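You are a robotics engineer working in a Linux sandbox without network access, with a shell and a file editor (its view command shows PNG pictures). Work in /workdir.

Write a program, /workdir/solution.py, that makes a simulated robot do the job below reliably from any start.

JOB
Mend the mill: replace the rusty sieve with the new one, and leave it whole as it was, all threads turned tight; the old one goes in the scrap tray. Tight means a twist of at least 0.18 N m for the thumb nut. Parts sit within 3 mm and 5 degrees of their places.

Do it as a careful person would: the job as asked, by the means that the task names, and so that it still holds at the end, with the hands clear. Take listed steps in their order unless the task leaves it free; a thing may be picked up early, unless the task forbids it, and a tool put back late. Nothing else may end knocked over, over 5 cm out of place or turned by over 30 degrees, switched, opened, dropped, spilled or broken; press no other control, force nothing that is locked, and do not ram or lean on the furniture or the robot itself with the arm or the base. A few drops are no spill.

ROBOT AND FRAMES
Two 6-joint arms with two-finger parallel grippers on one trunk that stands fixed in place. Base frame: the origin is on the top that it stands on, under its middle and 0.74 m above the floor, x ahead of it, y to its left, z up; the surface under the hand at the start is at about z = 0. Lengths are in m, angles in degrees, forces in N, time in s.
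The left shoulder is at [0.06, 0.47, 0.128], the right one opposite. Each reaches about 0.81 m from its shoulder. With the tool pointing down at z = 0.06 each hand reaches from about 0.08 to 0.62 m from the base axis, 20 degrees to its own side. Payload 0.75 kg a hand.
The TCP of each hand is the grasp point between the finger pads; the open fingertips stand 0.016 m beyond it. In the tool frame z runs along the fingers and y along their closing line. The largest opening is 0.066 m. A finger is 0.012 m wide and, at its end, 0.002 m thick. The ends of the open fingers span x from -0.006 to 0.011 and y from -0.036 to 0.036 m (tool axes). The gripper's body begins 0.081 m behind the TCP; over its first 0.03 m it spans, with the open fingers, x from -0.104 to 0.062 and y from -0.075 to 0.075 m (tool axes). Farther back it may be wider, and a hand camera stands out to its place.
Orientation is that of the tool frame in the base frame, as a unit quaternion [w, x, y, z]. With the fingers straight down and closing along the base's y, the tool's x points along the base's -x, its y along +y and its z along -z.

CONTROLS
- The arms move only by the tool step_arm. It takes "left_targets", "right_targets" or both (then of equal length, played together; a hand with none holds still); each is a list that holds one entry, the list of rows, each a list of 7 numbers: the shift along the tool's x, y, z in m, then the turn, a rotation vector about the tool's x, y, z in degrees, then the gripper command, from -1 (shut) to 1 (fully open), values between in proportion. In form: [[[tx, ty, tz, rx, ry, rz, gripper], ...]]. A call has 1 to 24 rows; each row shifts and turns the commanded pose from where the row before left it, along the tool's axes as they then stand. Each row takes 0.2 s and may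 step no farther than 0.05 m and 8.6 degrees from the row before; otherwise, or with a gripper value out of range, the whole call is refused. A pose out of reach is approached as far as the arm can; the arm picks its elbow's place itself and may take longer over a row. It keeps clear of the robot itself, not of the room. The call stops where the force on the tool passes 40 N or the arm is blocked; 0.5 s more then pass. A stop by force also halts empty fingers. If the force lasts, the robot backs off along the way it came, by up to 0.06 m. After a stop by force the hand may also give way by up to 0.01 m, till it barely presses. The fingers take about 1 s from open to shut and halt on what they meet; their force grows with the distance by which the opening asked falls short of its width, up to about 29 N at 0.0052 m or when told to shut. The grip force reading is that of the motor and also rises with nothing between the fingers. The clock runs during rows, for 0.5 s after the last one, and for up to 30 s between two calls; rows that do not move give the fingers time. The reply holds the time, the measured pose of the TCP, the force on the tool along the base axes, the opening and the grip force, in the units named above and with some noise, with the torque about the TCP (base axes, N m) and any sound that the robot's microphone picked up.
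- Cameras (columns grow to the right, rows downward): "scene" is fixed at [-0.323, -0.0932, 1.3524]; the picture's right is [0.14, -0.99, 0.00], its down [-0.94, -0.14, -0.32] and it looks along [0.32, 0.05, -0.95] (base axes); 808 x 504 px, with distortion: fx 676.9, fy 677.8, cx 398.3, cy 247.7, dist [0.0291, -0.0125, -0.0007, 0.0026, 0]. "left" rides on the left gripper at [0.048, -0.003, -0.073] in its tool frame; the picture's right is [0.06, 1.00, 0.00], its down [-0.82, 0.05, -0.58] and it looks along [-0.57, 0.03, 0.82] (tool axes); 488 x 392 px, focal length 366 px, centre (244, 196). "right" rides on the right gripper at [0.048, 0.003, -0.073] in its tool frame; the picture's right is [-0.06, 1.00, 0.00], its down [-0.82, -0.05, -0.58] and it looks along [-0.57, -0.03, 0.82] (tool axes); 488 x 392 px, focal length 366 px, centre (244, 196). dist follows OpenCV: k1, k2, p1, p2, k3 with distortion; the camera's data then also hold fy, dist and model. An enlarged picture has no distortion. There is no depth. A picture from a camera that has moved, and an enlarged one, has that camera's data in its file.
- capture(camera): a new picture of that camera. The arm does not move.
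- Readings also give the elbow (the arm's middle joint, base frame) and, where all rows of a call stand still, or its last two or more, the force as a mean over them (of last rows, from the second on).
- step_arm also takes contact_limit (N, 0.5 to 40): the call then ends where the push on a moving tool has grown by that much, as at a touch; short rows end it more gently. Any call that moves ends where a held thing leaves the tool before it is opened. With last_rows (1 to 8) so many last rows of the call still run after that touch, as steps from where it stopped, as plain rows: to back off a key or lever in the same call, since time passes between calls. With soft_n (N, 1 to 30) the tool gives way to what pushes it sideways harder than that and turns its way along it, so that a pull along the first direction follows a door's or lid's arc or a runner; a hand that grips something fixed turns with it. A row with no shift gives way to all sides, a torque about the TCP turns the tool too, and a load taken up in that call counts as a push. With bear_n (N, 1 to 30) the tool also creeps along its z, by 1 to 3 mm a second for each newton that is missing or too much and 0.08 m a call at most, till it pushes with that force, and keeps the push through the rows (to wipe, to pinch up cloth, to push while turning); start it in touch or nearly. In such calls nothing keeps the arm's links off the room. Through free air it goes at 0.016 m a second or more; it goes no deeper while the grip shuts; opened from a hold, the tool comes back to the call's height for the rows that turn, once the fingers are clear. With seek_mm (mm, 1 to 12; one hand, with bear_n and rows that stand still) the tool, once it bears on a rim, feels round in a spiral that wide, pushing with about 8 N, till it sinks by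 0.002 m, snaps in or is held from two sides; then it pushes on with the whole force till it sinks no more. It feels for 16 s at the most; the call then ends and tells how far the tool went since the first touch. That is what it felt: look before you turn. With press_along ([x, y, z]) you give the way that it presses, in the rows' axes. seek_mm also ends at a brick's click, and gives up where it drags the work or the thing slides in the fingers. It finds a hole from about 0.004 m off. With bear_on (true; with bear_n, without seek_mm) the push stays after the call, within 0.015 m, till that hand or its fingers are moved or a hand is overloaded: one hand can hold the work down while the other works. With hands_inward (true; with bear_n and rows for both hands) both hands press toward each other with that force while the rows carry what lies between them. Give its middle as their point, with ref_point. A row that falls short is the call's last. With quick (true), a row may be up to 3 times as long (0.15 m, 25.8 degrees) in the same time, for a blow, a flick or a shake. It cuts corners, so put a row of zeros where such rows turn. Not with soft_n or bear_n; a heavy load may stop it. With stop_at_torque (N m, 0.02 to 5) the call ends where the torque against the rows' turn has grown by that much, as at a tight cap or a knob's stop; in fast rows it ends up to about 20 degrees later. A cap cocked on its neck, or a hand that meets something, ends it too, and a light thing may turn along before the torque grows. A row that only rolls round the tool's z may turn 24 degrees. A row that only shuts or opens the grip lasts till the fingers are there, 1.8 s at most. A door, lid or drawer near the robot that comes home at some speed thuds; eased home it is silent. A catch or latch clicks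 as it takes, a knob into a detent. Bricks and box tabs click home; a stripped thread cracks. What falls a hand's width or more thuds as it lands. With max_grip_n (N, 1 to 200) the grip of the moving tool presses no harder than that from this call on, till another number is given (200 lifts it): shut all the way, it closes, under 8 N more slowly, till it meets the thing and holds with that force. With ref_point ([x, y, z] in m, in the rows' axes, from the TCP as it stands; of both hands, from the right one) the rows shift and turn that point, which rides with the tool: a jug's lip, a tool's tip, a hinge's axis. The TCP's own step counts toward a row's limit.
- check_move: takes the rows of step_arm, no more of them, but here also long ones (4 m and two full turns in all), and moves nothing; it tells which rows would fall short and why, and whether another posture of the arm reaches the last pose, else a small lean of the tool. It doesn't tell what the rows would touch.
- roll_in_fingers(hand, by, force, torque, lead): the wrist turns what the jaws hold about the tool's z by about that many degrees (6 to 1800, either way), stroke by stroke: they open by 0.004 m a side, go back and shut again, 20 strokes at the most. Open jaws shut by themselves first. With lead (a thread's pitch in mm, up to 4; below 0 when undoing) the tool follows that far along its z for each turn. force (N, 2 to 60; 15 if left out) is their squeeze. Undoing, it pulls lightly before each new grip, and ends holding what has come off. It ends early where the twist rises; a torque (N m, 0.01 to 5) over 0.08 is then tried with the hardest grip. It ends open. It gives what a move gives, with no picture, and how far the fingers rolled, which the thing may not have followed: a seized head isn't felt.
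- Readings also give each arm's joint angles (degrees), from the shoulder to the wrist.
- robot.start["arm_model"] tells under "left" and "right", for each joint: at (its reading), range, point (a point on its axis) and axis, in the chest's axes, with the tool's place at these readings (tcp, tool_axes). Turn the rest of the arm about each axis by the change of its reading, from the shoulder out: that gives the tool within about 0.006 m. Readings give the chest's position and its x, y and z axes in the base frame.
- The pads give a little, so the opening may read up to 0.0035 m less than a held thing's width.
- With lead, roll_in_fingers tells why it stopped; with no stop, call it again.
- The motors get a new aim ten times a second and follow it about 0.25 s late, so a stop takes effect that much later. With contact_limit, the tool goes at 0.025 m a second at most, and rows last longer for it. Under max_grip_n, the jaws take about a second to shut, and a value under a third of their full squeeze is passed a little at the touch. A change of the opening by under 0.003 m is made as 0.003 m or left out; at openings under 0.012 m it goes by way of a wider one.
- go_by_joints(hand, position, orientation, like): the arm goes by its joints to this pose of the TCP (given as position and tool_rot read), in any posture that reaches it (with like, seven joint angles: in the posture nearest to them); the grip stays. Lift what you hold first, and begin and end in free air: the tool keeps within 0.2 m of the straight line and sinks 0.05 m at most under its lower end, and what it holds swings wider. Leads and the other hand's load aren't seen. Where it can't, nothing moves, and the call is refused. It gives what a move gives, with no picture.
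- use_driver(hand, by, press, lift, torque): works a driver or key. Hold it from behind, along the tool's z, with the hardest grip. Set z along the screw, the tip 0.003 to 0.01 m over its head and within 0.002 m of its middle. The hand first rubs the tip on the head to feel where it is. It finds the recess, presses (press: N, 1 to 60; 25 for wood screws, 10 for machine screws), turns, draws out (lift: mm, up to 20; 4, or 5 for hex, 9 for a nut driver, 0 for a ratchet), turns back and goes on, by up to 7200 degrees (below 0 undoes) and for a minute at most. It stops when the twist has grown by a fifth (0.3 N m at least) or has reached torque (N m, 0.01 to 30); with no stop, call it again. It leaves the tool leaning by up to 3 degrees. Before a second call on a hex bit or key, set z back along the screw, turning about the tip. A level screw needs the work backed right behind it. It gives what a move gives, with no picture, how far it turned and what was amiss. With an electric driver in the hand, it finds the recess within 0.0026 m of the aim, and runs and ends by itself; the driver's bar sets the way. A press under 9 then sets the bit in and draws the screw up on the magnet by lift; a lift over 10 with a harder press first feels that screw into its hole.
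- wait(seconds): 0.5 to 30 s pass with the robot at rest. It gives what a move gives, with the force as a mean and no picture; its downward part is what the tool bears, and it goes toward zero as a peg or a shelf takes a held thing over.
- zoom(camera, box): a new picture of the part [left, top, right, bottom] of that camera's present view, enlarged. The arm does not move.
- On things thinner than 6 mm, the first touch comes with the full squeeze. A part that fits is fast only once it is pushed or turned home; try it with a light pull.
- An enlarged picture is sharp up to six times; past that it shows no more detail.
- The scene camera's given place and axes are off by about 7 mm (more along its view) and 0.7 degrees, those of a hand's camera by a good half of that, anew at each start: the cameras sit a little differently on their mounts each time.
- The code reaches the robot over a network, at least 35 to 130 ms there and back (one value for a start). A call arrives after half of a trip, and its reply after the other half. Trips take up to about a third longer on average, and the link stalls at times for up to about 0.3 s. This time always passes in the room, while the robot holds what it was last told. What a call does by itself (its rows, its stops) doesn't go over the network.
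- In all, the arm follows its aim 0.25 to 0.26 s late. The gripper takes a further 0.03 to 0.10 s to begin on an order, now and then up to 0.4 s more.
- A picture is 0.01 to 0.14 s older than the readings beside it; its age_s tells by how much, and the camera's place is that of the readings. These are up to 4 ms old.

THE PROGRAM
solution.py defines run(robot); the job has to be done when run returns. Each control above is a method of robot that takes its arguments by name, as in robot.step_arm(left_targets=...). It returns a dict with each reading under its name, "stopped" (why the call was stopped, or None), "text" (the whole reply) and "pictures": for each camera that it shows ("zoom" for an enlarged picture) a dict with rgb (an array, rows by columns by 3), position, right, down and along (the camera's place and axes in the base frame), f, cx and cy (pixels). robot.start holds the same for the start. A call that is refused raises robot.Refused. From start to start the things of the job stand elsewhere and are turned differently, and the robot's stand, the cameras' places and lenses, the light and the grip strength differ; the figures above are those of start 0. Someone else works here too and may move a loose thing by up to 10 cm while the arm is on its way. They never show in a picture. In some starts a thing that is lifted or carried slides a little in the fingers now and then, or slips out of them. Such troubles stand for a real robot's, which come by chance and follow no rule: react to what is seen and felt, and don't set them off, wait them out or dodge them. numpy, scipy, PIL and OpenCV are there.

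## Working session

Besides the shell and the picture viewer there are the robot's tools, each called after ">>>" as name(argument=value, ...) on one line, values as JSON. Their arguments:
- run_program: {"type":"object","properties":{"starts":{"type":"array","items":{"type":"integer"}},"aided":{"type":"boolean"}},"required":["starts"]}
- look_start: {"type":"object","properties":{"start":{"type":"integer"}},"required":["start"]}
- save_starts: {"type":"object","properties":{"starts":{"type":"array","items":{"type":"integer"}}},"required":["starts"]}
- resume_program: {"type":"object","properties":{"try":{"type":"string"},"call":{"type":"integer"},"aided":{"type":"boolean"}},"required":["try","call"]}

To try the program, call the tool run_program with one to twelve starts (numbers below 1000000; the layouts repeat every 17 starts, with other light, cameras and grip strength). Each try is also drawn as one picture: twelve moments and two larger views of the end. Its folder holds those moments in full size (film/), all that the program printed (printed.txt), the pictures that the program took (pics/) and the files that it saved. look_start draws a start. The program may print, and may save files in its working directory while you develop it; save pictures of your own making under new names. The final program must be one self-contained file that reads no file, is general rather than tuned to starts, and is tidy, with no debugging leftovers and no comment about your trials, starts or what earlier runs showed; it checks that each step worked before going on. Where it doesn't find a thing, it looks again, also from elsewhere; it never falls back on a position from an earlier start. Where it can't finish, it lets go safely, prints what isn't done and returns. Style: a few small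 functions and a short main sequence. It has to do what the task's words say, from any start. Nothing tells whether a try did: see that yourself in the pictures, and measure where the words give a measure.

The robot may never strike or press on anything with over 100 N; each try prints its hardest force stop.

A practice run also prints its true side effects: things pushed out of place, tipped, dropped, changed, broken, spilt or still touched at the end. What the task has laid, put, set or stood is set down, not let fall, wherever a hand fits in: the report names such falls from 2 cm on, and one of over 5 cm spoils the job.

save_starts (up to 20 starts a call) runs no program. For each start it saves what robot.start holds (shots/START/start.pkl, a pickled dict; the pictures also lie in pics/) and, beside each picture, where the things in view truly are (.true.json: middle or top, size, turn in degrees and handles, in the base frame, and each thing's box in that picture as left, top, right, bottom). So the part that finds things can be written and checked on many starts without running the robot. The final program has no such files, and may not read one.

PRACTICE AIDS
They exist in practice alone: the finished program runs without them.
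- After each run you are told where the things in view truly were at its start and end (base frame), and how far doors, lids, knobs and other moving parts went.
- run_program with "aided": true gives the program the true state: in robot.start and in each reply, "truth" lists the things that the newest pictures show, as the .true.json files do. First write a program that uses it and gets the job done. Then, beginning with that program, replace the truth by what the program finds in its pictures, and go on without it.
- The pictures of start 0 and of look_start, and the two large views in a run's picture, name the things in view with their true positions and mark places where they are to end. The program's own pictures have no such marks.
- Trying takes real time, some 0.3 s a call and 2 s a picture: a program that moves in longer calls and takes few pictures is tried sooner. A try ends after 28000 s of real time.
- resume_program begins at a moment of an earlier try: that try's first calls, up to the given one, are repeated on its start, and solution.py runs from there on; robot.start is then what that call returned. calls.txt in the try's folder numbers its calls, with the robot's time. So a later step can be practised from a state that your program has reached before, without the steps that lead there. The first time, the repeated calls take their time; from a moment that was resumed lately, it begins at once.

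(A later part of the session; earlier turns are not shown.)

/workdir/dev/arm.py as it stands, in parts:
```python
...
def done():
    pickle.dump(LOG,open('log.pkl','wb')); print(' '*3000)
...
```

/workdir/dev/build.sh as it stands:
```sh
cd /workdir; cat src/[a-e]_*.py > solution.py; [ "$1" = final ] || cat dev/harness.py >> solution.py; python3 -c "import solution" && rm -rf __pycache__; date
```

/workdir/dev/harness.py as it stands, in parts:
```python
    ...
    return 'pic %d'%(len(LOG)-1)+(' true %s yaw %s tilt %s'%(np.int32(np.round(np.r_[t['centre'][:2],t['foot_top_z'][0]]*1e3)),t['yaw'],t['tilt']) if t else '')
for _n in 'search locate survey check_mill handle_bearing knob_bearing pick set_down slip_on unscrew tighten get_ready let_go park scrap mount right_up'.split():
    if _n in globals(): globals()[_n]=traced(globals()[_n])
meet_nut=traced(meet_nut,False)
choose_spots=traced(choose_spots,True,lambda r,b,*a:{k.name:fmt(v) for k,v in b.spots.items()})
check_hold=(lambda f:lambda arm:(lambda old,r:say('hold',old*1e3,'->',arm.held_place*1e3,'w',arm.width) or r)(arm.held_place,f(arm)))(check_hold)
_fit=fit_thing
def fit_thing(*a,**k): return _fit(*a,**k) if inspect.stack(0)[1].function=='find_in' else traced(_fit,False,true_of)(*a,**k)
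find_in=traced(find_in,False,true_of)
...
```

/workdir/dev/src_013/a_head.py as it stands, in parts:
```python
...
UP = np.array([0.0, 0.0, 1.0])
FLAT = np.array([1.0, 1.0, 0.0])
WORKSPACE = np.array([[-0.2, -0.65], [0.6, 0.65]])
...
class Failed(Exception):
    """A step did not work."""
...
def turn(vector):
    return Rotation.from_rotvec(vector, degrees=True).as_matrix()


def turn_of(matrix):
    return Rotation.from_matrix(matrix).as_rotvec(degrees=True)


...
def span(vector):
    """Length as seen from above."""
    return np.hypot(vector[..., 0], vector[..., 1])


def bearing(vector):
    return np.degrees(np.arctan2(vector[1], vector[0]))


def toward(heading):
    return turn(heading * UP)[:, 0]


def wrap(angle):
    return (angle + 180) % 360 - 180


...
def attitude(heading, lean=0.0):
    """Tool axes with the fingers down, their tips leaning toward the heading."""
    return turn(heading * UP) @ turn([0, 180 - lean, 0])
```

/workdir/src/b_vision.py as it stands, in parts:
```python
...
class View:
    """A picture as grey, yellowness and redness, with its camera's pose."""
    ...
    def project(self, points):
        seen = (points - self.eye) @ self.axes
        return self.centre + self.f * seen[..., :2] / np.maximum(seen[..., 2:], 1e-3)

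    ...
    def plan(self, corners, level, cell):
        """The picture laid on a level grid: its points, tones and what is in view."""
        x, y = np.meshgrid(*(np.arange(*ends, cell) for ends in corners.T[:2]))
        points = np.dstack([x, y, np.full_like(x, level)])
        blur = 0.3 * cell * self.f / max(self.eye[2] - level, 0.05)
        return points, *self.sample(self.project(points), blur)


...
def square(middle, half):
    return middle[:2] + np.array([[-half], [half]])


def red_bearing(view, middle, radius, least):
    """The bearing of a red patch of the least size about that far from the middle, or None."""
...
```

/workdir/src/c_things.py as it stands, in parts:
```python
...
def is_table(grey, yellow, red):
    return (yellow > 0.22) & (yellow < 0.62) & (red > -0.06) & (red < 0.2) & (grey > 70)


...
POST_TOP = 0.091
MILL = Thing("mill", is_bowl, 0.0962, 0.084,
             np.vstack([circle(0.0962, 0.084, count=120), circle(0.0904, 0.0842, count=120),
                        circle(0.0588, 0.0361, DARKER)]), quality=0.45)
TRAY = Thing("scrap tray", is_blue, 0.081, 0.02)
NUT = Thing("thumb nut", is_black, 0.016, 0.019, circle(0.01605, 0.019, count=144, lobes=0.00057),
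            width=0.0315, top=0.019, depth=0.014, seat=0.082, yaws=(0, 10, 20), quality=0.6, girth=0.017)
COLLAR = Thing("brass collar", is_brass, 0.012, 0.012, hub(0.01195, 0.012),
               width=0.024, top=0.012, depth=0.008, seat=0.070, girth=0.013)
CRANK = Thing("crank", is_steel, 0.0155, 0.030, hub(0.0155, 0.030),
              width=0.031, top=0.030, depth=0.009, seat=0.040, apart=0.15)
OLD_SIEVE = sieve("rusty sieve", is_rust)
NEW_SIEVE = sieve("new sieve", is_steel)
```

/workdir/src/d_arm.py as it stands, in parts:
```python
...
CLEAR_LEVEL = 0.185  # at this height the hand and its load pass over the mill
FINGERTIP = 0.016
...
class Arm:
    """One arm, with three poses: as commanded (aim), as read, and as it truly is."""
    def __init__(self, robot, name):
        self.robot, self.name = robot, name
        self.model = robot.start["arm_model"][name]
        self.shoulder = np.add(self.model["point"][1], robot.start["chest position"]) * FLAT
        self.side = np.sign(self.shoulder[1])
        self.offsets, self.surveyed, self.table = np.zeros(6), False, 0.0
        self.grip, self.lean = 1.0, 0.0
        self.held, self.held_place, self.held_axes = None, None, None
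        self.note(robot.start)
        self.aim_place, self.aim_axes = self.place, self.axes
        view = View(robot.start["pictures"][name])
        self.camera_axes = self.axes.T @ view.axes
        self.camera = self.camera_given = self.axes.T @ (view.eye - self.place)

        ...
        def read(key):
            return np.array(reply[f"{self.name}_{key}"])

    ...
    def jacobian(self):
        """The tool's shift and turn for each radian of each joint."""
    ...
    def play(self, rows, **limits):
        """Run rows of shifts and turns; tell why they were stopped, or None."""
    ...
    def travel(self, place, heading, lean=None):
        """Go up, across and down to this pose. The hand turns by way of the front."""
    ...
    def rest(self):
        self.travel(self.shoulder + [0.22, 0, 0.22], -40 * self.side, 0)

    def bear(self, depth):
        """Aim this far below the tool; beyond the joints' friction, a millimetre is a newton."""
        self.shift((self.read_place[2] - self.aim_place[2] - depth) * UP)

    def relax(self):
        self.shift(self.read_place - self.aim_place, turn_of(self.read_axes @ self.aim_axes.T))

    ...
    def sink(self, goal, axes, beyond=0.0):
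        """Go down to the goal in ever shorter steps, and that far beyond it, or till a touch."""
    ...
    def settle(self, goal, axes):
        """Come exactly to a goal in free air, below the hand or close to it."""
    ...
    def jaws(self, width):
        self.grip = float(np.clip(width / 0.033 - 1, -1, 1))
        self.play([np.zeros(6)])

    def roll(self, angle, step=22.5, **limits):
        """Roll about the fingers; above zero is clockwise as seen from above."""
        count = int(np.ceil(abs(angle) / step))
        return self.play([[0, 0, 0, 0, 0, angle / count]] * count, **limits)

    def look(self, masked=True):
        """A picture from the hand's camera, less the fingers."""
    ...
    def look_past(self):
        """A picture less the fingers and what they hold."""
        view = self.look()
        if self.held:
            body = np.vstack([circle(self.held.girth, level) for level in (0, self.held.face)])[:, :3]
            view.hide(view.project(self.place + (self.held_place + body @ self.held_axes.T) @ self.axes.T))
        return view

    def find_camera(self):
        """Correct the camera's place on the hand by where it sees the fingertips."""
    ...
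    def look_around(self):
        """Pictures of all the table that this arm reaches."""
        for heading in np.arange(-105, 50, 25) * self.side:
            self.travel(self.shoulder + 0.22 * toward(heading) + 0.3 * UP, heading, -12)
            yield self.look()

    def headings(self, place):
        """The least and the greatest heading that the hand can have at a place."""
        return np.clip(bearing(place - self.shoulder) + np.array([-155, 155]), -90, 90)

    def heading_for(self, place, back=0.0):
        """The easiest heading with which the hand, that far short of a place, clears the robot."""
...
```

```bash
cd /workdir && cat > src/e_steps.py <<'EOF'
# ---------------------------------------------------------------- finding things

class Bench:
    """The two arms and what is known of the things on the table."""

    def __init__(self, robot):
        self.robot = robot
        self.arms = [Arm(robot, name) for name in ("left", "right")]
        self.fitter = self.carrier = None  # the arm for the small parts and that for the sieves
        self.places = {}
        self.on_post = {OLD_SIEVE, CRANK, COLLAR, NUT}
        self.scene_error = np.zeros(3)
        self.ground = self.room = None  # points of the table and the bare space round each
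        self.handle = self.knob_home = None  # bearings of the mill's handle and the crank's knob
        self.knob_in_hand = 0.0

    def nearest(self, thing):
        return min(self.arms, key=lambda arm: span(self.places[thing] - arm.shoulder))

    def scene(self, corners):
        """The scene camera's picture of this part of the table."""
        wide = View(self.robot.start["pictures"]["scene"])
        points = np.array([[x, y, z] for x in corners[:, 0] for y in corners[:, 1] for z in (0, 0.1)])
        pixels = np.clip(wide.project(points), 0, wide.clear.shape[::-1]).astype(int)
        box = pixels.min(axis=0).tolist() + pixels.max(axis=0).tolist()
        view = View(self.robot.zoom(camera="scene", box=box)["pictures"]["zoom"])
        view.eye = view.eye - self.scene_error
        return view

    def outlooks(self, thing):
        """Pictures to search for a thing: the scene camera's, then those of the hands."""
        if thing in self.places:
            yield self.scene(square(self.places[thing], 0.25))
        yield self.scene(WORKSPACE)
        for arm in self.arms:
            yield from arm.look_around()
            arm.rest()

    def clear(self, but=None):
        for arm in self.arms:
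            if arm is not but:
                arm.rest()


def search(bench, thing):
    """Find roughly where a thing stands, anywhere on the table."""
    bench.clear()
    for view in bench.outlooks(thing):
        fit = find_in(view, thing, 0.0)
        if fit:
            bench.places[thing] = (fit.place + thing.face * fit.axes[:, 2]) * FLAT
            return
    raise Failed(f"the {thing.name} was not found")


def locate(bench, arm, thing):
    """Measure a thing from near by; search for it if it is not where it was."""
    height = 0.14 + 1.4 * thing.radius
    back = thing.radius + 0.22 * height - 0.048
    for _ in range(4):
        bench.clear(but=arm)
        guess = bench.places[thing] * FLAT
        heading = arm.heading_for(guess, back)
        arm.travel(guess - back * toward(heading) + (thing.face + height - 0.073) * UP, heading, 0)
        arm.jaws(0.066)
        fit = find_in(arm.look(), thing, arm.table, square(guess, 0.15 + thing.radius))
        if fit is None:
            search(bench, thing)
            continue
        bench.places[thing] = fit.place + thing.face * (fit.axes[:, 2] - UP)
        if span(fit.place - guess) < 0.03:
            return bench.places[thing]
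    raise Failed(f"the {thing.name} cannot be made out from near by")


def survey(bench, arm):
    """Fit the offsets of the arm's joints so that all views show the mill level and in one place."""
    arm.offsets, arm.surveyed = np.zeros(6), False
    place = locate(bench, arm, MILL) * FLAT
    ahead = bearing(place - arm.shoulder)
    terms = [np.diag(1 / np.r_[np.radians([1, 1, 1.5, 2.5, 2.5, 2.5]), np.inf, np.inf, 0.002])]
    values = [np.zeros(9)]
    for swing, lean, back, level in ((0, 0, 0.1, 0.22), (0, 15, 0.13, 0.19), (45, 0, 0.08, 0.2),
                                     (85, 0, 0.05, 0.19), (0, 0, 0.06, 0.19), (0, 0, 0.03, 0.17)):
        heading = ahead + swing * arm.side
        hand = place - back * toward(heading) + level * UP
        hand -= max(span(hand - arm.shoulder) - 0.52, 0) * toward(ahead)
        arm.travel(hand, heading, lean)
        view = arm.look()
        fit = max(filter(None, [fit_thing(view, MILL, place, rise=0.005, lean=3),
                                find_in(view, MILL, place[2], square(place, 0.2))]),
                  key=lambda fit: fit.quality)
        if fit.quality < 0.62:
            continue
        top, slopes = fit.place + 0.07 * fit.axes[:, 2], arm.jacobian()
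        shifts = slopes[:3] + np.cross(slopes[3:].T, top - arm.place).T
        terms += [np.c_[shifts, -np.eye(3)] / 0.0006, np.c_[slopes[3:5], np.zeros((2, 3))] / 0.003,
                  np.c_[slopes[:3], np.zeros((3, 3))] / 0.02]
        values += [(shifts @ arm.offsets - top + 0.07 * UP) / 0.0006,
                   (slopes[3:5] @ arm.offsets + np.cross(fit.axes[:, 2], UP)[:2]) / 0.003, np.zeros(3)]
        answer = np.linalg.lstsq(np.vstack(terms), np.concatenate(values), rcond=None)[0]
        arm.offsets, place = answer[:6], answer[6:]
    if len(terms) < 12 or np.std(np.vstack(terms) @ answer - np.concatenate(values)) > 1.8:
        raise Failed(f"the {arm.name} camera's views of the mill disagree")
    arm.surveyed, arm.table, bench.places[MILL] = True, place[2], place


def check_mill(bench, arm):
    """Measure the mill anew from right above it, or see at least that it has not moved."""
    fit = fit_thing(arm.look_past(), MILL, bench.places[MILL], rise=0.0005, lean=0.3)
    if fit.quality < MILL.quality:
        raise Failed("the mill is not where it was")
    if fit.seen > 0.2:
        bench.places[MILL] = fit.place + MILL.face * (fit.axes[:, 2] - UP)
    return bench.places[MILL]


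def handle_bearing(bench):
    """Which way the mill's handle points in the scene camera's picture, or None."""
    bench.clear()
    corners = square(bench.places[MILL], 0.26)
    view = bench.scene(corners)
    mill = find_in(view, MILL, 0.0, corners)
    return mill and red_bearing(view, mill.place + MILL.face * mill.axes[:, 2], 0.19, 250)


def knob_bearing(arm, foot):
    """Which way the knob of the crank at this place points."""
    heading = arm.heading_for(foot, 0.1)
    for back in (0.11, 0.06, 0.16):
        arm.travel(foot - back * toward(heading) + 0.24 * UP, heading, 0)
        arm.jaws(0.066)
        knob = red_bearing(arm.look(), foot + 0.08 * UP, 0.07, 90)
        if knob is not None:
            return knob
    raise Failed("the crank's knob is not in view")


def map_room(bench):
    """See where the table is bare, with nothing over it."""
    cell, levels = 0.005, (0.0, 0.08)
    free = [False for _ in levels]
    bench.clear()
    for view in [bench.scene(WORKSPACE), *bench.fitter.look_around()]:
        for k, level in enumerate(levels):
            points, tones, clear = view.plan(WORKSPACE, level, cell)
            free[k] = free[k] | np.pad((clear & is_table(*cv2.split(tones)))[2:-2, 2:-2], 2)
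    low, high = (cv2.distanceTransform(cv2.medianBlur(np.uint8(f), 3), cv2.DIST_L2, 5) for f in free)
    bench.ground, bench.room = points * FLAT, np.minimum(cell * low + 0.02, cell * high + 0.01)


def free_spot(bench, arm, part):
    """A bare place on the table for a part, in easy reach and apart from the other things."""
    room = bench.room * (abs(span(bench.ground - arm.shoulder) - 0.34) < 0.12) * (bench.ground[..., 0] > 0.1)
    for other in bench.places.keys() - bench.on_post - {part}:
        size = 0.085 if other is CRANK else other.radius
        room = np.minimum(room, span(bench.ground - bench.places[other]) - size)
    need, enough = (0.05, 0.09) if part.girth < 0.03 else (0.075, 0.13)
    merit = np.minimum(room, enough) - 0.05 * span(bench.ground - bench.places[MILL])
    best = np.unravel_index(merit.argmax(), merit.shape)
    if room[best] < need:
        raise Failed(f"there is no room for the {part.name}")
    return bench.ground[best] + arm.table * UP


# ---------------------------------------------------------------- handling parts

def rest_level(part):
    """How high the part's foot is when it lies loose on the post."""
    return POST_TOP - 0.0015 if part is NUT else part.seat


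def grip_place(part, foot, heading):
    """Where the tool has to be to hold a part in the middle of the pads; the nut, on its axis."""
    return foot + (part.top - part.depth + FINGERTIP) * UP + (part is not NUT) * 0.0025 * toward(heading)


def grip(arm, part):
    arm.jaws(0)
    if abs(arm.width + 0.0015 - part.width) > 0.003:
        let_go(arm, part)
        raise Failed(f"the fingers missed the {part.name}")


def let_go(arm, part):
    arm.held = None
    arm.relax()
    arm.jaws(part.width + 0.018)
    arm.rise(0.025)


def pick(bench, arm, part):
    """Find a part, on the post or on the table, grip it and lift it clear."""
    mounted = part in bench.on_post
    foot = locate(bench, arm, MILL) + rest_level(part) * UP if mounted else locate(bench, arm, part)
    heading = arm.heading_for(foot)
    if part is CRANK:
        knob = knob_bearing(arm, foot)
        heading = knob + np.clip(wrap(bench.knob_home), *arm.headings(bench.places[MILL])) - bench.knob_home
        heading = np.clip(wrap(heading if abs(wrap(heading)) < 100 else heading + 180), *arm.headings(foot))
    arm.jaws(part.width + 0.018)
    arm.travel(grip_place(part, foot, heading) + 0.03 * UP, heading)
    fit = fit_thing(arm.look(), part, foot)
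    bench.places[part] = fit.place
    if fit.quality < part.quality:
        bench.on_post.discard(part)
        raise Failed(f"the {part.name} is not where it was")
    arm.settle(grip_place(part, fit.place, heading), attitude(heading, arm.lean))
    grip(arm, part)
    arm.held, arm.held_axes = part, arm.axes.T @ turn(knob * UP if part is CRANK else 0 * UP)
    arm.held_place = arm.axes.T @ (fit.place - arm.place) * [1, 0, 1]
    arm.rise(arm.table + POST_TOP + 0.012 - fit.place[2] if mounted else 0.012)
    bench.on_post.discard(part)


def check_hold(arm):
    """Measure how the part sits in the fingers."""
    part = arm.held
    fit = fit_thing(arm.look(), part, arm.place + arm.axes @ arm.held_place, arm.axes @ arm.held_axes,
                    rise=0.003, lean=2)
    if fit.quality < part.quality:
        raise Failed(f"the {part.name} cannot be made out in the fingers")
    arm.held_place, arm.held_axes = arm.axes.T @ (fit.place - arm.place), arm.axes.T @ fit.axes


def set_down(bench, arm, foot):
    """Stand the held part on a level place."""
    part, heading = arm.held, arm.heading_for(foot)
    axes = attitude(heading, arm.lean)
    arm.travel(foot - axes @ arm.held_place + 0.045 * UP, heading)
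    bench.places[part] = foot
    check_hold(arm)
    goal = foot - axes @ arm.held_place
    arm.sink(goal, axes, beyond=0.005)
    if arm.place[2] > goal[2] + 0.007:
        raise Failed(f"something is under the {part.name}")
    let_go(arm, part)


def slip_on(bench, arm, heading):
    """Lower the held part over the post till it sits."""
    part, axes = arm.held, attitude(heading, arm.lean)
    arm.travel(bench.places[MILL] - axes @ arm.held_place + (POST_TOP + 0.03) * UP, heading)
    check_hold(arm)
    middle = check_mill(bench, arm) - axes @ arm.held_place
    for count in range(12):
        goal = middle + 0.001 * np.sqrt(count) * toward(137.5 * count)
        arm.settle(goal + (POST_TOP + 0.004) * UP, axes)
        bench.on_post.add(part)
        arm.sink(goal + (POST_TOP - 0.004) * UP, axes)
        if arm.push < 15:
            arm.sink(goal + rest_level(part) * UP, axes, beyond=0.004)
        if abs(arm.place[2] - goal[2] - rest_level(part)) < 0.004:
            return
        arm.rise(goal[2] + POST_TOP + 0.01 - arm.place[2])
    raise Failed(f"the {part.name} does not go down the post")


def seat_error(bench, arm, part):
    """How far the part under the open hand is from its seat in the mill."""
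    seat = check_mill(bench, arm) + part.seat * UP
    fit = fit_thing(arm.look(), part, seat, rise=0.003)
    return np.linalg.norm(fit.place - seat) if fit.quality > part.quality else np.inf


# ---------------------------------------------------------------- the nut

TIGHT = 0.38  # N m as read, which includes the wrist's friction


def meet_nut(bench, arm, heading, level):
    """Bring the open fingers round the nut, which is about that high; tell how high it is."""
    if abs(arm.heading - heading) > 10 or span(arm.place - bench.places[MILL]) > 0.01:
        mill = locate(bench, arm, MILL)
        arm.jaws(NUT.width + 0.014)
        arm.travel(grip_place(NUT, mill + level * UP, heading) + 0.03 * UP, heading)
    nut = fit_thing(arm.look(), NUT, bench.places[MILL] + level * UP, rise=0.003)
    if nut.quality < NUT.quality:
        raise Failed("the thumb nut is not on the post")
    top = nut.place + NUT.top * nut.axes[:, 2]
    bench.places[MILL] = top * FLAT + bench.places[MILL] * UP
    goal = grip_place(NUT, top - NUT.top * UP, heading)
    if span(goal - arm.place) > 0.0018 or abs(goal[2] - arm.place[2]) > 0.003:
        arm.settle(goal, attitude(heading))
    return top[2] - NUT.top - bench.places[MILL][2]


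def stroke(arm, work):
    """Grip the nut, do the work on it, open and roll back."""
    start = arm.heading
    grip(arm, NUT)
    outcome = work()
    arm.relax()
    arm.jaws(NUT.width + 0.014)
    arm.roll(arm.heading - start)
    return outcome


def unscrew(bench):
    """Turn the nut left till it is at the post's end and rises no more."""
    def work():
        arm.bear(0.009)
        arm.roll(arm.heading - last)

    arm, levels = bench.fitter, [NUT.seat + 0.003]
    first, last = arm.headings(bench.places[MILL])
    for _ in range(26):
        levels.append(meet_nut(bench, arm, first, levels[-1]))
        if len(levels) > 4 and levels[-1] > POST_TOP - 0.004 and levels[-1] - levels[-4] < 0.0009:
            arm.rise(0.025)
            return
        stroke(arm, work)
    raise Failed("the thumb nut does not come off")


def tighten(bench):
    """Turn the nut right, bearing on it so that the mill stays put, till it is tight."""
    def work():
        arm.bear(0.011)
        arm.roll(arm.heading - last, step=12, stop_at_torque=0.15)
        for _ in range(int((arm.heading - last) / 4)):
            arm.bear(0.013)
            arm.roll(4)
            if arm.twist > TIGHT:
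                return True
        return False

    arm, level = bench.fitter, rest_level(NUT) - 0.003
    last, first = arm.headings(bench.places[MILL])
    for _ in range(26):
        level = meet_nut(bench, arm, first, level)
        if stroke(arm, work):
            arm.rise(0.025)
            if seat_error(bench, arm, NUT) > 0.003:
                raise Failed("the thumb nut binds before it is down")
            return
    raise Failed("the thumb nut does not get tight")


# ---------------------------------------------------------------- the job

def get_ready(bench):
    """Find the things, and learn how the arms and their cameras truly stand."""
    bench.clear()
    for arm in bench.arms:
        if not (arm.find_camera() or any(arm.find_camera() for _ in arm.look_around())):
            raise Failed(f"the {arm.name} camera does not see the fingers")
    for thing in (NEW_SIEVE, TRAY, MILL):
        search(bench, thing)
    rough, bench.handle = bench.places[MILL], handle_bearing(bench)
    fitter, carrier = bench.fitter, bench.carrier = bench.nearest(MILL), bench.nearest(NEW_SIEVE)
    if carrier is not fitter:
        survey(bench, carrier)
        carrier.lean = float(np.clip(200 * (span(bench.places[MILL] - carrier.shoulder) - 0.5), 0, 17))
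    survey(bench, fitter)
    bench.scene_error += rough - bench.places[MILL] * FLAT
    bench.knob_home = knob_bearing(fitter, bench.places[MILL] + CRANK.seat * UP)
    map_room(bench)


def take_off(bench, part):
    spot = free_spot(bench, bench.fitter, part)
    pick(bench, bench.fitter, part)
    set_down(bench, bench.fitter, spot)


def scrap_sieve(bench):
    arm = bench.carrier
    tray = locate(bench, arm, TRAY)
    pick(bench, arm, OLD_SIEVE)
    set_down(bench, arm, tray + 0.004 * UP)
    if span(locate(bench, arm, OLD_SIEVE) - locate(bench, arm, TRAY)) > 0.02:
        raise Failed("the rusty sieve is not in the tray")


def put_on(bench, part):
    arm = bench.carrier if part is NEW_SIEVE else bench.fitter
    handle = handle_bearing(bench) if part is CRANK else None
    if None not in (handle, bench.handle):
        bench.knob_home, bench.handle = wrap(bench.knob_home + handle - bench.handle), handle
    mill = locate(bench, arm, MILL)
    heading = arm.headings(mill)[1] if part is NUT else arm.heading_for(mill)
    if part is NEW_SIEVE:
        arm.travel(grip_place(part, mill + (POST_TOP + 0.02) * UP, heading), heading)
        check_mill(bench, arm)
    pick(bench, arm, part)
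    if part is CRANK:
        knob = bearing(attitude(0) @ arm.held_axes[:, 0])
        heading = np.clip(wrap(bench.knob_home - knob), *arm.headings(mill) + [-5, 5])
    slip_on(bench, arm, heading)
    if part is NUT:
        stroke(arm, lambda: start_thread(arm, mill))
        return
    let_go(arm, part)
    if seat_error(bench, arm, part) > 0.003:
        raise Failed(f"the {part.name} does not sit in its place")


def start_thread(arm, mill):
    arm.held = None
    arm.bear(0.011)
    arm.roll(arm.heading - arm.headings(mill)[0], step=12, stop_at_torque=0.15)


def back_off(bench):
    """Set down whatever a hand holds, and take the hands away."""
    for arm in bench.arms:
        part = arm.held
        if part in bench.on_post and arm.place[2] < arm.table + POST_TOP + arm.held_place[2] - 0.004:
            arm.sink(arm.place * FLAT + (arm.table + part.seat + arm.held_place[2]) * UP, arm.axes, 0.004)
            let_go(arm, part)
        elif part:
            bench.on_post.discard(part)
            arm.rise(0.02)
            set_down(bench, arm, free_spot(bench, arm, part))
        elif arm.place[2] < CLEAR_LEVEL - 0.025:
            let_go(arm, NUT)
    bench.clear()


def persist(bench, step, *arguments):
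    """Do a step; after a mishap, back off and begin it again. Tell whether it is done."""
    for _ in range(4):
        try:
            step(bench, *arguments)
            return True
        except (Failed, bench.robot.Refused) as mishap:
            print(f"Mishap: {mishap}.")
        try:
            back_off(bench)
        except (Failed, bench.robot.Refused) as mishap:
            print(f"Cannot back off: {mishap}.")
            return False
    return False


STEPS = [
    ("find the things", get_ready),
    ("unscrew the thumb nut", unscrew),
    *((f"take off the {part.name}", take_off, part) for part in (NUT, COLLAR, CRANK)),
    ("put the rusty sieve in the scrap tray", scrap_sieve),
    *((f"put on the {part.name}", put_on, part) for part in (NEW_SIEVE, CRANK, COLLAR, NUT)),
    ("tighten the thumb nut", tighten),
    ("take the hands away", Bench.clear),
]


def run(robot):
    bench = Bench(robot)
    for done, (_, *step) in enumerate(STEPS):
        if not persist(bench, *step):
            print("Not done: " + "; ".join(name for name, *_ in STEPS[done:]) + ".")
            return
    print("The mill is mended.")
EOF
python3 - <<'EOF'
s=open('/workdir/src/d_arm.py').read()
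s=s.replace('''        self.travel(self.shoulder + [0.22, 0, 0.22], -40 * self.side, 0)
''','''        place = self.shoulder + [0.22, 0, 0.22]
        if np.linalg.norm(place - self.place) > 0.03:
            self.travel(place, -40 * self.side, 0)
''')
s=s.replace('''        self.grip = float(np.clip(width / 0.033 - 1, -1, 1))
        self.play([np.zeros(6)])
''','''        grip = float(np.clip(width / 0.033 - 1, -1, 1))
        if grip != self.grip:
            self.grip = grip
            self.play([np.zeros(6)])
''')
open('/workdir/src/d_arm.py','w').write(s)
s=open('/workdir/dev/harness.py').read()
s=s.replace("let_go park scrap mount right_up","let_go free_spot seat_error take_off scrap_sieve put_on back_off")
a=s.index('choose_spots='); b=s.index('check_hold=')
s=s[:a]+"STEPS=[(n,globals().get(f.__name__,f),*r) for n,f,*r in STEPS]\n"+s[b:]
s=s.replace("'w',arm.width)","'w',arm.width,'tilt',turn_of(arm.axes@arm.held_axes@turn(-bearing((arm.axes@arm.held_axes)[:,0])*UP)))")
open('/workdir/dev/harness.py','w').write(s)
EOF
sh dev/build.sh
```

```text
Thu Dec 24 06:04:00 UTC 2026
```

>>> run_program(starts=[0,1,2,5,6,8,9,10,11,12,14,15], aided=true)

```text
start 0: the program ran to its end; ended at 458 s after 371 calls; force stops 0; side effects: none; picture: runs/018_start0/film.png
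truly, at the start (base frame, m): food mill bowl middle [0.192, 0.122, 0.046], turned -80.0 degrees; new sieve middle [0.018, -0.193, 0.012], turned -113.0 degrees; paddle crank middle [0.198, 0.06, 0.088], turned -100.0 degrees; thumb nut middle [0.202, 0.073, 0.091], turned -80.0 degrees; rusty sieve middle [0.202, 0.073, 0.048], turned -80.0 degrees; scrap top [0.203, -0.269, 0.004], turned -87.0 degrees; food mill leaflet middle [0.493, 0.033, 0.133], turned -88.0 degrees; scrap tray middle [0.203, -0.269, 0.011], turned -87.0 degrees
truly, at the end (base frame, m): food mill bowl middle [0.192, 0.121, 0.046], turned -80.0 degrees; new sieve middle [0.018, -0.193, 0.012], turned -113.0 degrees; paddle crank middle [0.198, 0.058, 0.088], turned -100.0 degrees; brass collar middle [0.342, 0.306, 0.006], turned -42.0 degrees; thumb nut middle [0.25, 0.255, 0.01], turned -101.0 degrees; rusty sieve middle [0.202, 0.073, 0.048], turned -80.0 degrees; scrap top [0.203, -0.269, 0.004], turned -87.0 degrees; canning jar middle [0.51, 0.579, 0.059], turned -102.0 degrees; scrap tray middle [0.203, -0.269, 0.011], turned -87.0 degrees; canning jar middle [0.54, 0.47, 0.059], turned -76.0 degrees

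start 1: the program ran to its end; ended at 635 s after 580 calls; force stops 0; side effects: none; picture: runs/018_start1/film.png
truly, at the start (base frame, m): food mill bowl middle [0.2, -0.124, 0.046], turned 99.0 degrees; new sieve middle [0.277, 0.17, 0.012], turned 75.0 degrees; paddle crank middle [0.197, -0.062, 0.088], turned 79.0 degrees; thumb nut middle [0.192, -0.076, 0.091], turned 99.0 degrees; rusty sieve middle [0.192, -0.076, 0.048], turned 99.0 degrees; scrap top [0.043, 0.176, 0.004], turned 86.0 degrees; scrap tray middle [0.043, 0.176, 0.011], turned 86.0 degrees
truly, at the end (base frame, m): food mill bowl middle [0.201, -0.125, 0.046], turned 99.0 degrees; new sieve middle [0.192, -0.077, 0.048], turned 51.0 degrees; paddle crank middle [0.296, -0.38, 0.048], turned 21.0 degrees; brass collar middle [0.222, -0.3, 0.006], turned 68.0 degrees; thumb nut middle [0.126, -0.251, 0.01], turned 20.0 degrees; rusty sieve middle [0.042, 0.176, 0.016], turned 119.0 degrees; scrap top [0.043, 0.176, 0.004], turned 85.0 degrees; scrap tray middle [0.043, 0.176, 0.011], turned 85.0 degrees

start 2: the program ran to its end; ended at 481 s after 417 calls; force stops 0; side effects: none; picture: runs/018_start2/film.png
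truly, at the start (base frame, m): food mill bowl middle [0.207, 0.104, 0.046], turned -104.0 degrees; new sieve middle [0.045, -0.201, 0.012], turned -122.0 degrees; paddle crank middle [0.186, 0.046, 0.088], turned -124.0 degrees; thumb nut middle [0.195, 0.056, 0.091], turned -104.0 degrees; rusty sieve middle [0.195, 0.056, 0.048], turned -104.0 degrees; scrap top [0.243, -0.245, 0.004], turned -73.0 degrees; food mill leaflet middle [0.464, 0.045, 0.133], turned -93.0 degrees; scrap tray middle [0.243, -0.245, 0.011], turned -73.0 degrees
truly, at the end (base frame, m): food mill bowl middle [0.2, 0.093, 0.046], turned -98.0 degrees; new sieve middle [0.045, -0.201, 0.012], turned -122.0 degrees; paddle crank middle [0.185, 0.032, 0.088], turned -123.0 degrees; brass collar middle [0.2, 0.072, 0.045], turned -104.0 degrees; thumb nut middle [0.262, 0.217, 0.01], turned -97.0 degrees; rusty sieve middle [0.194, 0.044, 0.048], turned -98.0 degrees; scrap top [0.243, -0.245, 0.004], turned -73.0 degrees; scrap tray middle [0.243, -0.245, 0.011], turned -73.0 degrees

start 5: the program ran to its end; ended at 475 s after 383 calls; force stops 0; side effects: none; picture: runs/018_start5/film.png
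truly, at the start (base frame, m): food mill bowl middle [0.19, 0.113, 0.046], turned -100.0 degrees; new sieve middle [0.034, -0.176, 0.012], turned -125.0 degrees; paddle crank middle [0.174, 0.053, 0.088], turned -120.0 degrees; thumb nut middle [0.182, 0.064, 0.091], turned -100.0 degrees; rusty sieve middle [0.182, 0.064, 0.048], turned -100.0 degrees; scrap top [0.241, -0.196, 0.004], turned -63.0 degrees; food mill leaflet middle [0.473, -0.013, 0.133], turned -89.0 degrees; scrap tray middle [0.241, -0.196, 0.011], turned -63.0 degrees
truly, at the end (base frame, m): food mill bowl middle [0.189, 0.108, 0.046], turned -99.0 degrees; new sieve middle [0.034, -0.176, 0.012], turned -125.0 degrees; paddle crank middle [0.173, 0.048, 0.088], turned -119.0 degrees; brass collar middle [0.346, 0.279, 0.006], turned -57.0 degrees; thumb nut middle [0.245, 0.235, 0.01], turned 36.0 degrees; rusty sieve middle [0.182, 0.06, 0.048], turned -99.0 degrees; scrap top [0.241, -0.196, 0.004], turned -63.0 degrees; scrap tray middle [0.241, -0.196, 0.011], turned -63.0 degrees

start 6: the program ran to its end; ended at 447 s after 379 calls; force stops 0; side effects: none; picture: runs/018_start6/film.png
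truly, at the start (base frame, m): food mill bowl middle [0.201, 0.096, 0.046], turned -111.0 degrees; new sieve middle [0.026, -0.171, 0.012], turned -88.0 degrees; paddle crank middle [0.174, 0.04, 0.088], turned -131.0 degrees; thumb nut middle [0.185, 0.049, 0.091], turned -111.0 degrees; rusty sieve middle [0.185, 0.049, 0.048], turned -111.0 degrees; scrap top [0.213, -0.194, 0.004], turned -97.0 degrees; food mill leaflet middle [0.478, 0.065, 0.133], turned -85.0 degrees; scrap tray middle [0.213, -0.194, 0.011], turned -97.0 degrees; canning jar middle [0.54, 0.47, 0.059], turned -76.0 degrees
truly, at the end (base frame, m): food mill bowl middle [0.199, 0.09, 0.046], turned -109.0 degrees; new sieve middle [0.026, -0.171, 0.012], turned -88.0 degrees; paddle crank middle [0.173, 0.034, 0.088], turned -129.0 degrees; brass collar middle [0.229, 0.318, 0.006], turned -61.0 degrees; thumb nut middle [0.261, 0.212, 0.01], turned 18.0 degrees; rusty sieve middle [0.184, 0.044, 0.048], turned -109.0 degrees; scrap top [0.213, -0.194, 0.004], turned -97.0 degrees; scrap tray middle [0.213, -0.194, 0.011], turned -97.0 degrees

start 8: the program ran to its end; ended at 425 s after 374 calls; force stops 0; side effects: none; picture: runs/018_start8/film.png
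truly, at the start (base frame, m): food mill bowl middle [0.189, 0.027, 0.046], turned -94.0 degrees; new sieve middle [0.028, -0.201, 0.012], turned -95.0 degrees; paddle crank middle [0.179, -0.034, 0.088], turned -114.0 degrees; thumb nut middle [0.186, -0.022, 0.091], turned -94.0 degrees; rusty sieve middle [0.186, -0.022, 0.048], turned -94.0 degrees; scrap top [0.217, -0.237, 0.004], turned -81.0 degrees; canning jar middle [0.54, 0.47, 0.059], turned -76.0 degrees; canning jar middle [0.51, 0.58, 0.059], turned -101.0 degrees; scrap tray middle [0.217, -0.237, 0.011], turned -81.0 degrees; food mill leaflet middle [0.494, -0.067, 0.133], turned -95.0 degrees
truly, at the end (base frame, m): food mill bowl middle [0.193, 0.034, 0.046], turned -87.0 degrees; new sieve middle [0.028, -0.201, 0.012], turned -95.0 degrees; paddle crank middle [0.19, -0.029, 0.088], turned -107.0 degrees; brass collar middle [0.267, -0.4, 0.006], turned -138.0 degrees; thumb nut middle [0.362, -0.34, 0.01], turned -86.0 degrees; rusty sieve middle [0.197, -0.015, 0.048], turned -87.0 degrees; scrap top [0.217, -0.237, 0.004], turned -81.0 degrees; canning jar middle [0.51, 0.58, 0.059], turned -101.0 degrees; canning jar middle [0.54, 0.47, 0.059], turned -76.0 degrees; scrap tray middle [0.217, -0.237, 0.011], turned -81.0 degrees

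start 9: the program ran to its end; ended at 677 s after 604 calls; force stops 0; side effects: none; picture: runs/018_start9/film.png
truly, at the start (base frame, m): food mill bowl middle [0.18, 0.14, 0.046], turned -83.0 degrees; new sieve middle [0.012, -0.18, 0.012], turned -96.0 degrees; paddle crank middle [0.182, 0.078, 0.088], turned -103.0 degrees; brass collar middle [0.187, 0.091, 0.076], turned -83.0 degrees; thumb nut middle [0.187, 0.091, 0.091], turned -83.0 degrees; rusty sieve middle [0.187, 0.091, 0.048], turned -83.0 degrees; scrap top [0.219, -0.243, 0.004], turned -113.0 degrees; food mill leaflet middle [0.468, 0.115, 0.133], turned -93.0 degrees; scrap tray middle [0.219, -0.243, 0.011], turned -113.0 degrees; canning jar middle [0.54, 0.47, 0.059], turned -76.0 degrees
truly, at the end (base frame, m): food mill bowl middle [0.181, 0.137, 0.046], turned -83.0 degrees; new sieve middle [0.188, 0.087, 0.048], turned -66.0 degrees; paddle crank middle [0.344, 0.473, 0.048], turned -20.0 degrees; brass collar middle [0.305, 0.34, 0.006], turned -48.0 degrees; thumb nut middle [0.224, 0.271, 0.01], turned 80.0 degrees; rusty sieve middle [0.219, -0.241, 0.016], turned -103.0 degrees; scrap top [0.219, -0.243, 0.004], turned -113.0 degrees; canning jar middle [0.51, 0.58, 0.059], turned -101.0 degrees; canning jar middle [0.54, 0.47, 0.059], turned -76.0 degrees; scrap tray middle [0.219, -0.243, 0.011], turned -113.0 degrees; food mill leaflet middle [0.468, 0.115, 0.133], turned -93.0 degrees

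start 10: the program ran to its end; ended at 594 s after 561 calls; force stops 0; side effects: none; picture: runs/018_start10/film.png
truly, at the start (base frame, m): food mill bowl middle [0.163, 0.092, 0.046], turned -92.0 degrees; new sieve middle [0.005, -0.152, 0.012], turned -91.0 degrees; paddle crank middle [0.156, 0.03, 0.088], turned -112.0 degrees; thumb nut middle [0.163, 0.042, 0.091], turned -92.0 degrees; rusty sieve middle [0.163, 0.042, 0.048], turned -92.0 degrees; scrap top [0.21, -0.209, 0.004], turned -83.0 degrees; food mill leaflet middle [0.448, -0.065, 0.133], turned -97.0 degrees; scrap tray middle [0.21, -0.209, 0.011], turned -83.0 degrees
truly, at the end (base frame, m): food mill bowl middle [0.165, 0.09, 0.046], turned -92.0 degrees; new sieve middle [0.165, 0.04, 0.048], turned -33.0 degrees; paddle crank middle [0.392, 0.257, 0.048], turned -52.0 degrees; brass collar middle [0.162, 0.271, 0.006], turned -89.0 degrees; thumb nut middle [0.247, 0.205, 0.01], turned -101.0 degrees; rusty sieve middle [0.212, -0.209, 0.016], turned -110.0 degrees; scrap top [0.21, -0.209, 0.004], turned -83.0 degrees; scrap tray middle [0.21, -0.209, 0.011], turned -83.0 degrees

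start 11: the program ran to its end; ended at 426 s after 392 calls; force stops 0; side effects: none; picture: runs/018_start11/film.png
truly, at the start (base frame, m): food mill bowl middle [0.17, 0.072, 0.046], turned -91.0 degrees; new sieve middle [0.073, -0.208, 0.012], turned -76.0 degrees; paddle crank middle [0.164, 0.01, 0.088], turned -111.0 degrees; thumb nut middle [0.171, 0.022, 0.091], turned -91.0 degrees; rusty sieve middle [0.171, 0.022, 0.048], turned -91.0 degrees; scrap top [0.241, -0.253, 0.004], turned -87.0 degrees; food mill leaflet middle [0.454, 0.032, 0.133], turned -85.0 degrees; scrap tray middle [0.241, -0.253, 0.011], turned -87.0 degrees
truly, at the end (base frame, m): food mill bowl middle [0.171, 0.073, 0.046], turned -89.0 degrees; new sieve middle [0.073, -0.208, 0.012], turned -76.0 degrees; paddle crank middle [0.167, 0.01, 0.088], turned -109.0 degrees; brass collar middle [0.273, 0.275, 0.006], turned -69.0 degrees; thumb nut middle [0.188, 0.209, 0.01], turned -55.0 degrees; rusty sieve middle [0.174, 0.023, 0.048], turned -89.0 degrees; scrap top [0.241, -0.253, 0.004], turned -87.0 degrees; scrap tray middle [0.241, -0.253, 0.011], turned -87.0 degrees

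start 12: the program ran to its end; ended at 632 s after 602 calls; force stops 0; side effects: none; picture: runs/018_start12/film.png
truly, at the start (base frame, m): food mill bowl middle [0.159, 0.111, 0.046], turned -90.0 degrees; new sieve middle [0.116, -0.245, 0.012], turned -119.0 degrees; paddle crank middle [0.153, 0.049, 0.088], turned -110.0 degrees; thumb nut middle [0.16, 0.062, 0.091], turned -90.0 degrees; rusty sieve middle [0.16, 0.062, 0.048], turned -90.0 degrees; scrap top [0.326, -0.193, 0.004], turned -96.0 degrees; food mill leaflet middle [0.453, 0.179, 0.133], turned -87.0 degrees; scrap tray middle [0.326, -0.193, 0.011], turned -96.0 degrees; canning jar middle [0.54, 0.47, 0.059], turned -76.0 degrees
truly, at the end (base frame, m): food mill bowl middle [0.159, 0.111, 0.046], turned -89.0 degrees; new sieve middle [0.16, 0.062, 0.048], turned -122.0 degrees; paddle crank middle [0.297, 0.475, 0.048], turned -18.0 degrees; brass collar middle [0.242, 0.336, 0.006], turned -57.0 degrees; thumb nut middle [0.207, 0.235, 0.01], turned -87.0 degrees; rusty sieve middle [0.327, -0.191, 0.016], turned -122.0 degrees; scrap top [0.326, -0.193, 0.004], turned -96.0 degrees; canning jar middle [0.51, 0.58, 0.059], turned -101.0 degrees; canning jar middle [0.54, 0.47, 0.059], turned -76.0 degrees; scrap tray middle [0.326, -0.193, 0.011], turned -96.0 degrees; food mill leaflet middle [0.453, 0.179, 0.133], turned -87.0 degrees

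start 14: the program ran to its end; ended at 551 s after 453 calls; force stops 0; side effects: none; picture: runs/018_start14/film.png
truly, at the start (base frame, m): food mill bowl middle [0.201, -0.067, 0.046], turned -99.0 degrees; new sieve middle [-0.006, -0.271, 0.012], turned -88.0 degrees; paddle crank middle [0.187, -0.127, 0.088], turned -119.0 degrees; thumb nut middle [0.195, -0.116, 0.091], turned -99.0 degrees; rusty sieve middle [0.195, -0.116, 0.048], turned -99.0 degrees; scrap top [0.225, -0.345, 0.004], turned -70.0 degrees; scrap tray middle [0.225, -0.345, 0.011], turned -70.0 degrees; canning jar middle [0.51, 0.48, 0.059], turned -101.0 degrees; canning jar middle [0.54, 0.37, 0.059], turned -76.0 degrees
truly, at the end (base frame, m): food mill bowl middle [0.203, -0.064, 0.046], turned -96.0 degrees; new sieve middle [-0.006, -0.271, 0.012], turned -88.0 degrees; paddle crank middle [0.191, -0.125, 0.088], turned -116.0 degrees; brass collar middle [0.388, -0.329, 0.006], turned -132.0 degrees; thumb nut middle [0.352, -0.23, 0.01], turned 36.0 degrees; rusty sieve middle [0.199, -0.113, 0.048], turned -96.0 degrees; scrap top [0.225, -0.345, 0.004], turned -70.0 degrees; scrap tray middle [0.225, -0.345, 0.011], turned -70.0 degrees; canning jar middle [0.51, 0.48, 0.059], turned -101.0 degrees; canning jar middle [0.54, 0.37, 0.059], turned -76.0 degrees

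start 15: the program ran to its end; ended at 513 s after 441 calls; force stops 0; side effects: none; picture: runs/018_start15/film.png
truly, at the start (base frame, m): food mill bowl middle [0.214, 0.11, 0.046], turned -71.0 degrees; new sieve middle [0.027, -0.187, 0.012], turned -108.0 degrees; paddle crank middle [0.229, 0.05, 0.088], turned -91.0 degrees; brass collar middle [0.231, 0.064, 0.076], turned -71.0 degrees; thumb nut middle [0.231, 0.064, 0.091], turned -71.0 degrees; rusty sieve middle [0.231, 0.064, 0.048], turned -71.0 degrees; scrap top [0.237, -0.225, 0.004], turned -97.0 degrees; food mill leaflet middle [0.49, -0.03, 0.133], turned -87.0 degrees; scrap tray middle [0.237, -0.225, 0.011], turned -97.0 degrees; canning jar middle [0.54, 0.47, 0.059], turned -76.0 degrees
truly, at the end (base frame, m): food mill bowl middle [0.216, 0.105, 0.046], turned -71.0 degrees; new sieve middle [0.027, -0.187, 0.012], turned -108.0 degrees; paddle crank middle [0.231, 0.044, 0.088], turned -91.0 degrees; brass collar middle [0.351, 0.282, 0.006], turned -35.0 degrees; thumb nut middle [0.249, 0.245, 0.01], turned -64.0 degrees; rusty sieve middle [0.233, 0.059, 0.048], turned -71.0 degrees; scrap top [0.237, -0.225, 0.004], turned -97.0 degrees; scrap tray middle [0.237, -0.225, 0.011], turned -97.0 degrees
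```

```bash
cd /workdir; for d in runs/018_start*; do echo "$d: $(grep -E '^(Mishap|Cannot|Not done|The mill)|CRASH' $d/printed.txt | cut -c1-60 | uniq -c | tr -s ' ' | tr '\n' ';')"; done; grep -v roll runs/018_start0/printed.txt | grep -m1 -B12 FAILED | cut -c1-250;  grep -v roll runs/018_start2/printed.txt | grep -m1 -B12 FAILED | cut -c1-350; grep -v roll runs/018_start1/printed.txt | grep -m1 -B12 FAILED | cut -c1-250
```

```text
runs/018_start0:  1 Mishap: the crank is not where it was.; 3 Mishap: the crank cannot be made out from near by.; 1 Not done: take off the crank; put the rusty sieve in the scr;
runs/018_start1:  4 Mishap: the mill is not where it was.; 1 Not done: put on the crank; put on the brass collar; put on ;
runs/018_start10:  4 Mishap: the crank cannot be made out from near by.; 1 Not done: put on the crank; put on the brass collar; put on ;
runs/018_start11:  1 Mishap: the crank is not where it was.; 1 Mishap: the crank cannot be made out from near by.; 1 Mishap: the crank's knob is not in view.; 1 Mishap: the crank cannot be made out from near by.; 1 Not done: take off the crank; put the rusty sieve in the scr;
runs/018_start12:  2 Mishap: the crank cannot be made out from near by.; 2 Mishap: the mill is not where it was.; 1 Not done: put on the crank; put on the brass collar; put on ;
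runs/018_start14:  1 Mishap: the crank is not where it was.; 3 Mishap: the crank cannot be made out from near by.; 1 Not done: take off the crank; put the rusty sieve in the scr;
runs/018_start15:  1 Mishap: the crank is not where it was.; 3 Mishap: the crank cannot be made out from near by.; 1 Not done: take off the crank; put the rusty sieve in the scr;
runs/018_start2:  1 Mishap: the brass collar slipped from the fingers.; 1 Mishap: the brass collar cannot be made out from near by.; 1 Mishap: the brass collar was not found.; 1 Mishap: the brass collar cannot be made out from near by.; 1 Not done: take off the brass collar; take off the crank; put;
runs/018_start5:  1 Mishap: the crank is not where it was.; 3 Mishap: the crank cannot be made out from near by.; 1 Not done: take off the crank; put the rusty sieve in the scr;
runs/018_start6:  1 Mishap: the crank is not where it was.; 1 Mishap: the crank's knob is not in view.; 2 Mishap: the crank cannot be made out from near by.; 1 Not done: take off the crank; put the rusty sieve in the scr;
runs/018_start8:  1 Mishap: the crank is not where it was.; 2 Mishap: the crank's knob is not in view.; 1 Mishap: the crank cannot be made out from near by.; 1 Not done: take off the crank; put the rusty sieve in the scr;
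runs/018_start9:  4 Mishap: the mill is not where it was.; 1 Not done: put on the crank; put on the brass collar; put on ;
 289.6 #246 . . > let_go left brass collar
 294.6 #250 . . . < rise left 0.025 = None -1.3,-0.1,-12.6|-6,-9 -1.1,-0.2,-1.4|-8,-9
 294.6 #250 > take_off crank
 294.6 #250 . > free_spot left crank
 294.6 #250 . < free_spot left crank = [280.  430.   -0.4]
 294.6 #250 . > pick left crank
 294.6 #250 . . > locate left mill
 300.7 #254 . . . < find_in mill -0.0003565 = Fit([206.5  71.4  -0.3] tilt 0.2 q 0.89 seen 0.99) pic 52 true [192 121   0] yaw -80.0 tilt 0
 300.7 #254 . . < locate left mill = [206.7  71.2  -0.3]
 300.7 #254 . . > knob_bearing left [206.7  71.2  39.7]
 301.8 #256 . . < knob_bearing left [206.7  71.2  39.7] = -99.79
 305.9 #260 . . < fit_thing crank [206.7  71.2  39.7] = Fit([206.5  70.2  40.4] tilt 0.1 q 0.25 seen 1.00) pic 54 true [198  58  38] yaw -100.0 tilt 1
 305.9 #260 . . FAILED the crank is not where it was
 257.9 #240 > take_off brass collar
 257.9 #240 . > free_spot left brass collar
 257.9 #240 . < free_spot left brass collar = [230.  325.   -1.2]
 257.9 #240 . > pick left brass collar
 257.9 #240 . . > locate left mill
 263.8 #246 . . . < find_in mill -0.001246 = Fit([205.1  51.3  -1.3] tilt 0.4 q 0.87 seen 0.94) pic 49 true [200  93   0] yaw -98.0 tilt 0
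 263.8 #246 . . < locate left mill = [205.7  51.1  -1.3]
 267.9 #250 . . < fit_thing brass collar [205.7  51.1  68.7] = Fit([204.7  50.2  68.6] tilt 0.0 q 0.88 seen 1.00) pic 50 true [194  44  70] yaw -98.0 tilt 1
 273.9 #256 . . < sink left [205.6  47.8  88.6] = None 0.0,-0.3,29.1|13,6 -0.3,-0.5,16.8|13,7 -0.2,0.0,9.3|14,6 -0.3,-0.0,4.2|13,6 -0.5,0.8,2.0|13,6 -0.5,0.7,-0.9|12,2
 281.7 #263 . . < rise left 0.0332 = None -0.3,1.3,-1.9|9,-2 -0.1,0.7,0.1|7,-2 0.1,0.5,-27.2|-7,-8 0.3,0.6,-18.0|-12,-8 0.9,-0.1,-5.5|-12,-8 -0.9,0.3,1.3|-12,-7
 281.7 #263 . > set_down left [230.  325.   -1.2]
 284.9 #265 . . NOTE ['stopped in row 6 (left hand): the held thing left the tool; the commanded pose is now the measured one']
 284.9 #265 . . FAILED the brass collar slipped from the fingers
 441.0 #409 . . . < find_in crank -9.911e-05 = Fit([ 285.5 -384.6    4.7] tilt 0.1 q 0.89 seen 1.00) pic 71 true [ 296 -380    0] yaw 20.0 tilt 0
 441.0 #409 . . < locate right crank = [ 285.4 -384.6    4.7]
 441.0 #409 . . > knob_bearing right [ 285.4 -384.6    4.7]
 444.4 #412 . . < knob_bearing right [ 285.4 -384.6    4.7] = 18.73
 448.8 #416 . . < fit_thing crank [ 285.4 -384.6    4.7] = Fit([ 285.5 -384.4    3.6] tilt 0.1 q 0.91 seen 1.00) pic 73 true [ 296 -380    0] yaw 20.0 tilt 0
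 453.7 #421 . . < sink right [ 287.9 -383.6   40.6] = None 0.8,0.2,20.6|4,8 -0.7,0.1,11.2|6,7 -0.4,-0.2,5.2|5,7 0.3,0.4,2.6|5,6 0.1,0.2,0.3|5,8
 456.4 #423 . . < rise right 0.012 = None -0.9,-1.1,-2.5|-6,-12
 456.4 #423 . > slip_on right 78.62
 461.5 #427 . . < fit_thing crank [198.7 -73.5 129. ] = Fit([199.  -73.3 128.2] tilt 1.6 q 0.99 seen 0.77) pic 74 true [198 -60 123] yaw 79.0 tilt 2
 461.5 #427 . . hold [ 2.6 -0.  37. ] -> [ 2.4 -0.2 37.8] w 0.0313 tilt [ 1.1 -1.1 -0. ]
 461.5 #427 . . > check_mill right
 461.5 #428 . . . < fit_thing mill [196.6 -76.3  -0. ] = Fit([196.4 -76.2  -0. ] tilt 0.0 q 0.05 seen 0.00) pic 75 true [ 201 -125    0] yaw 99.0 tilt 0
 461.5 #428 . . . FAILED the mill is not where it was
```

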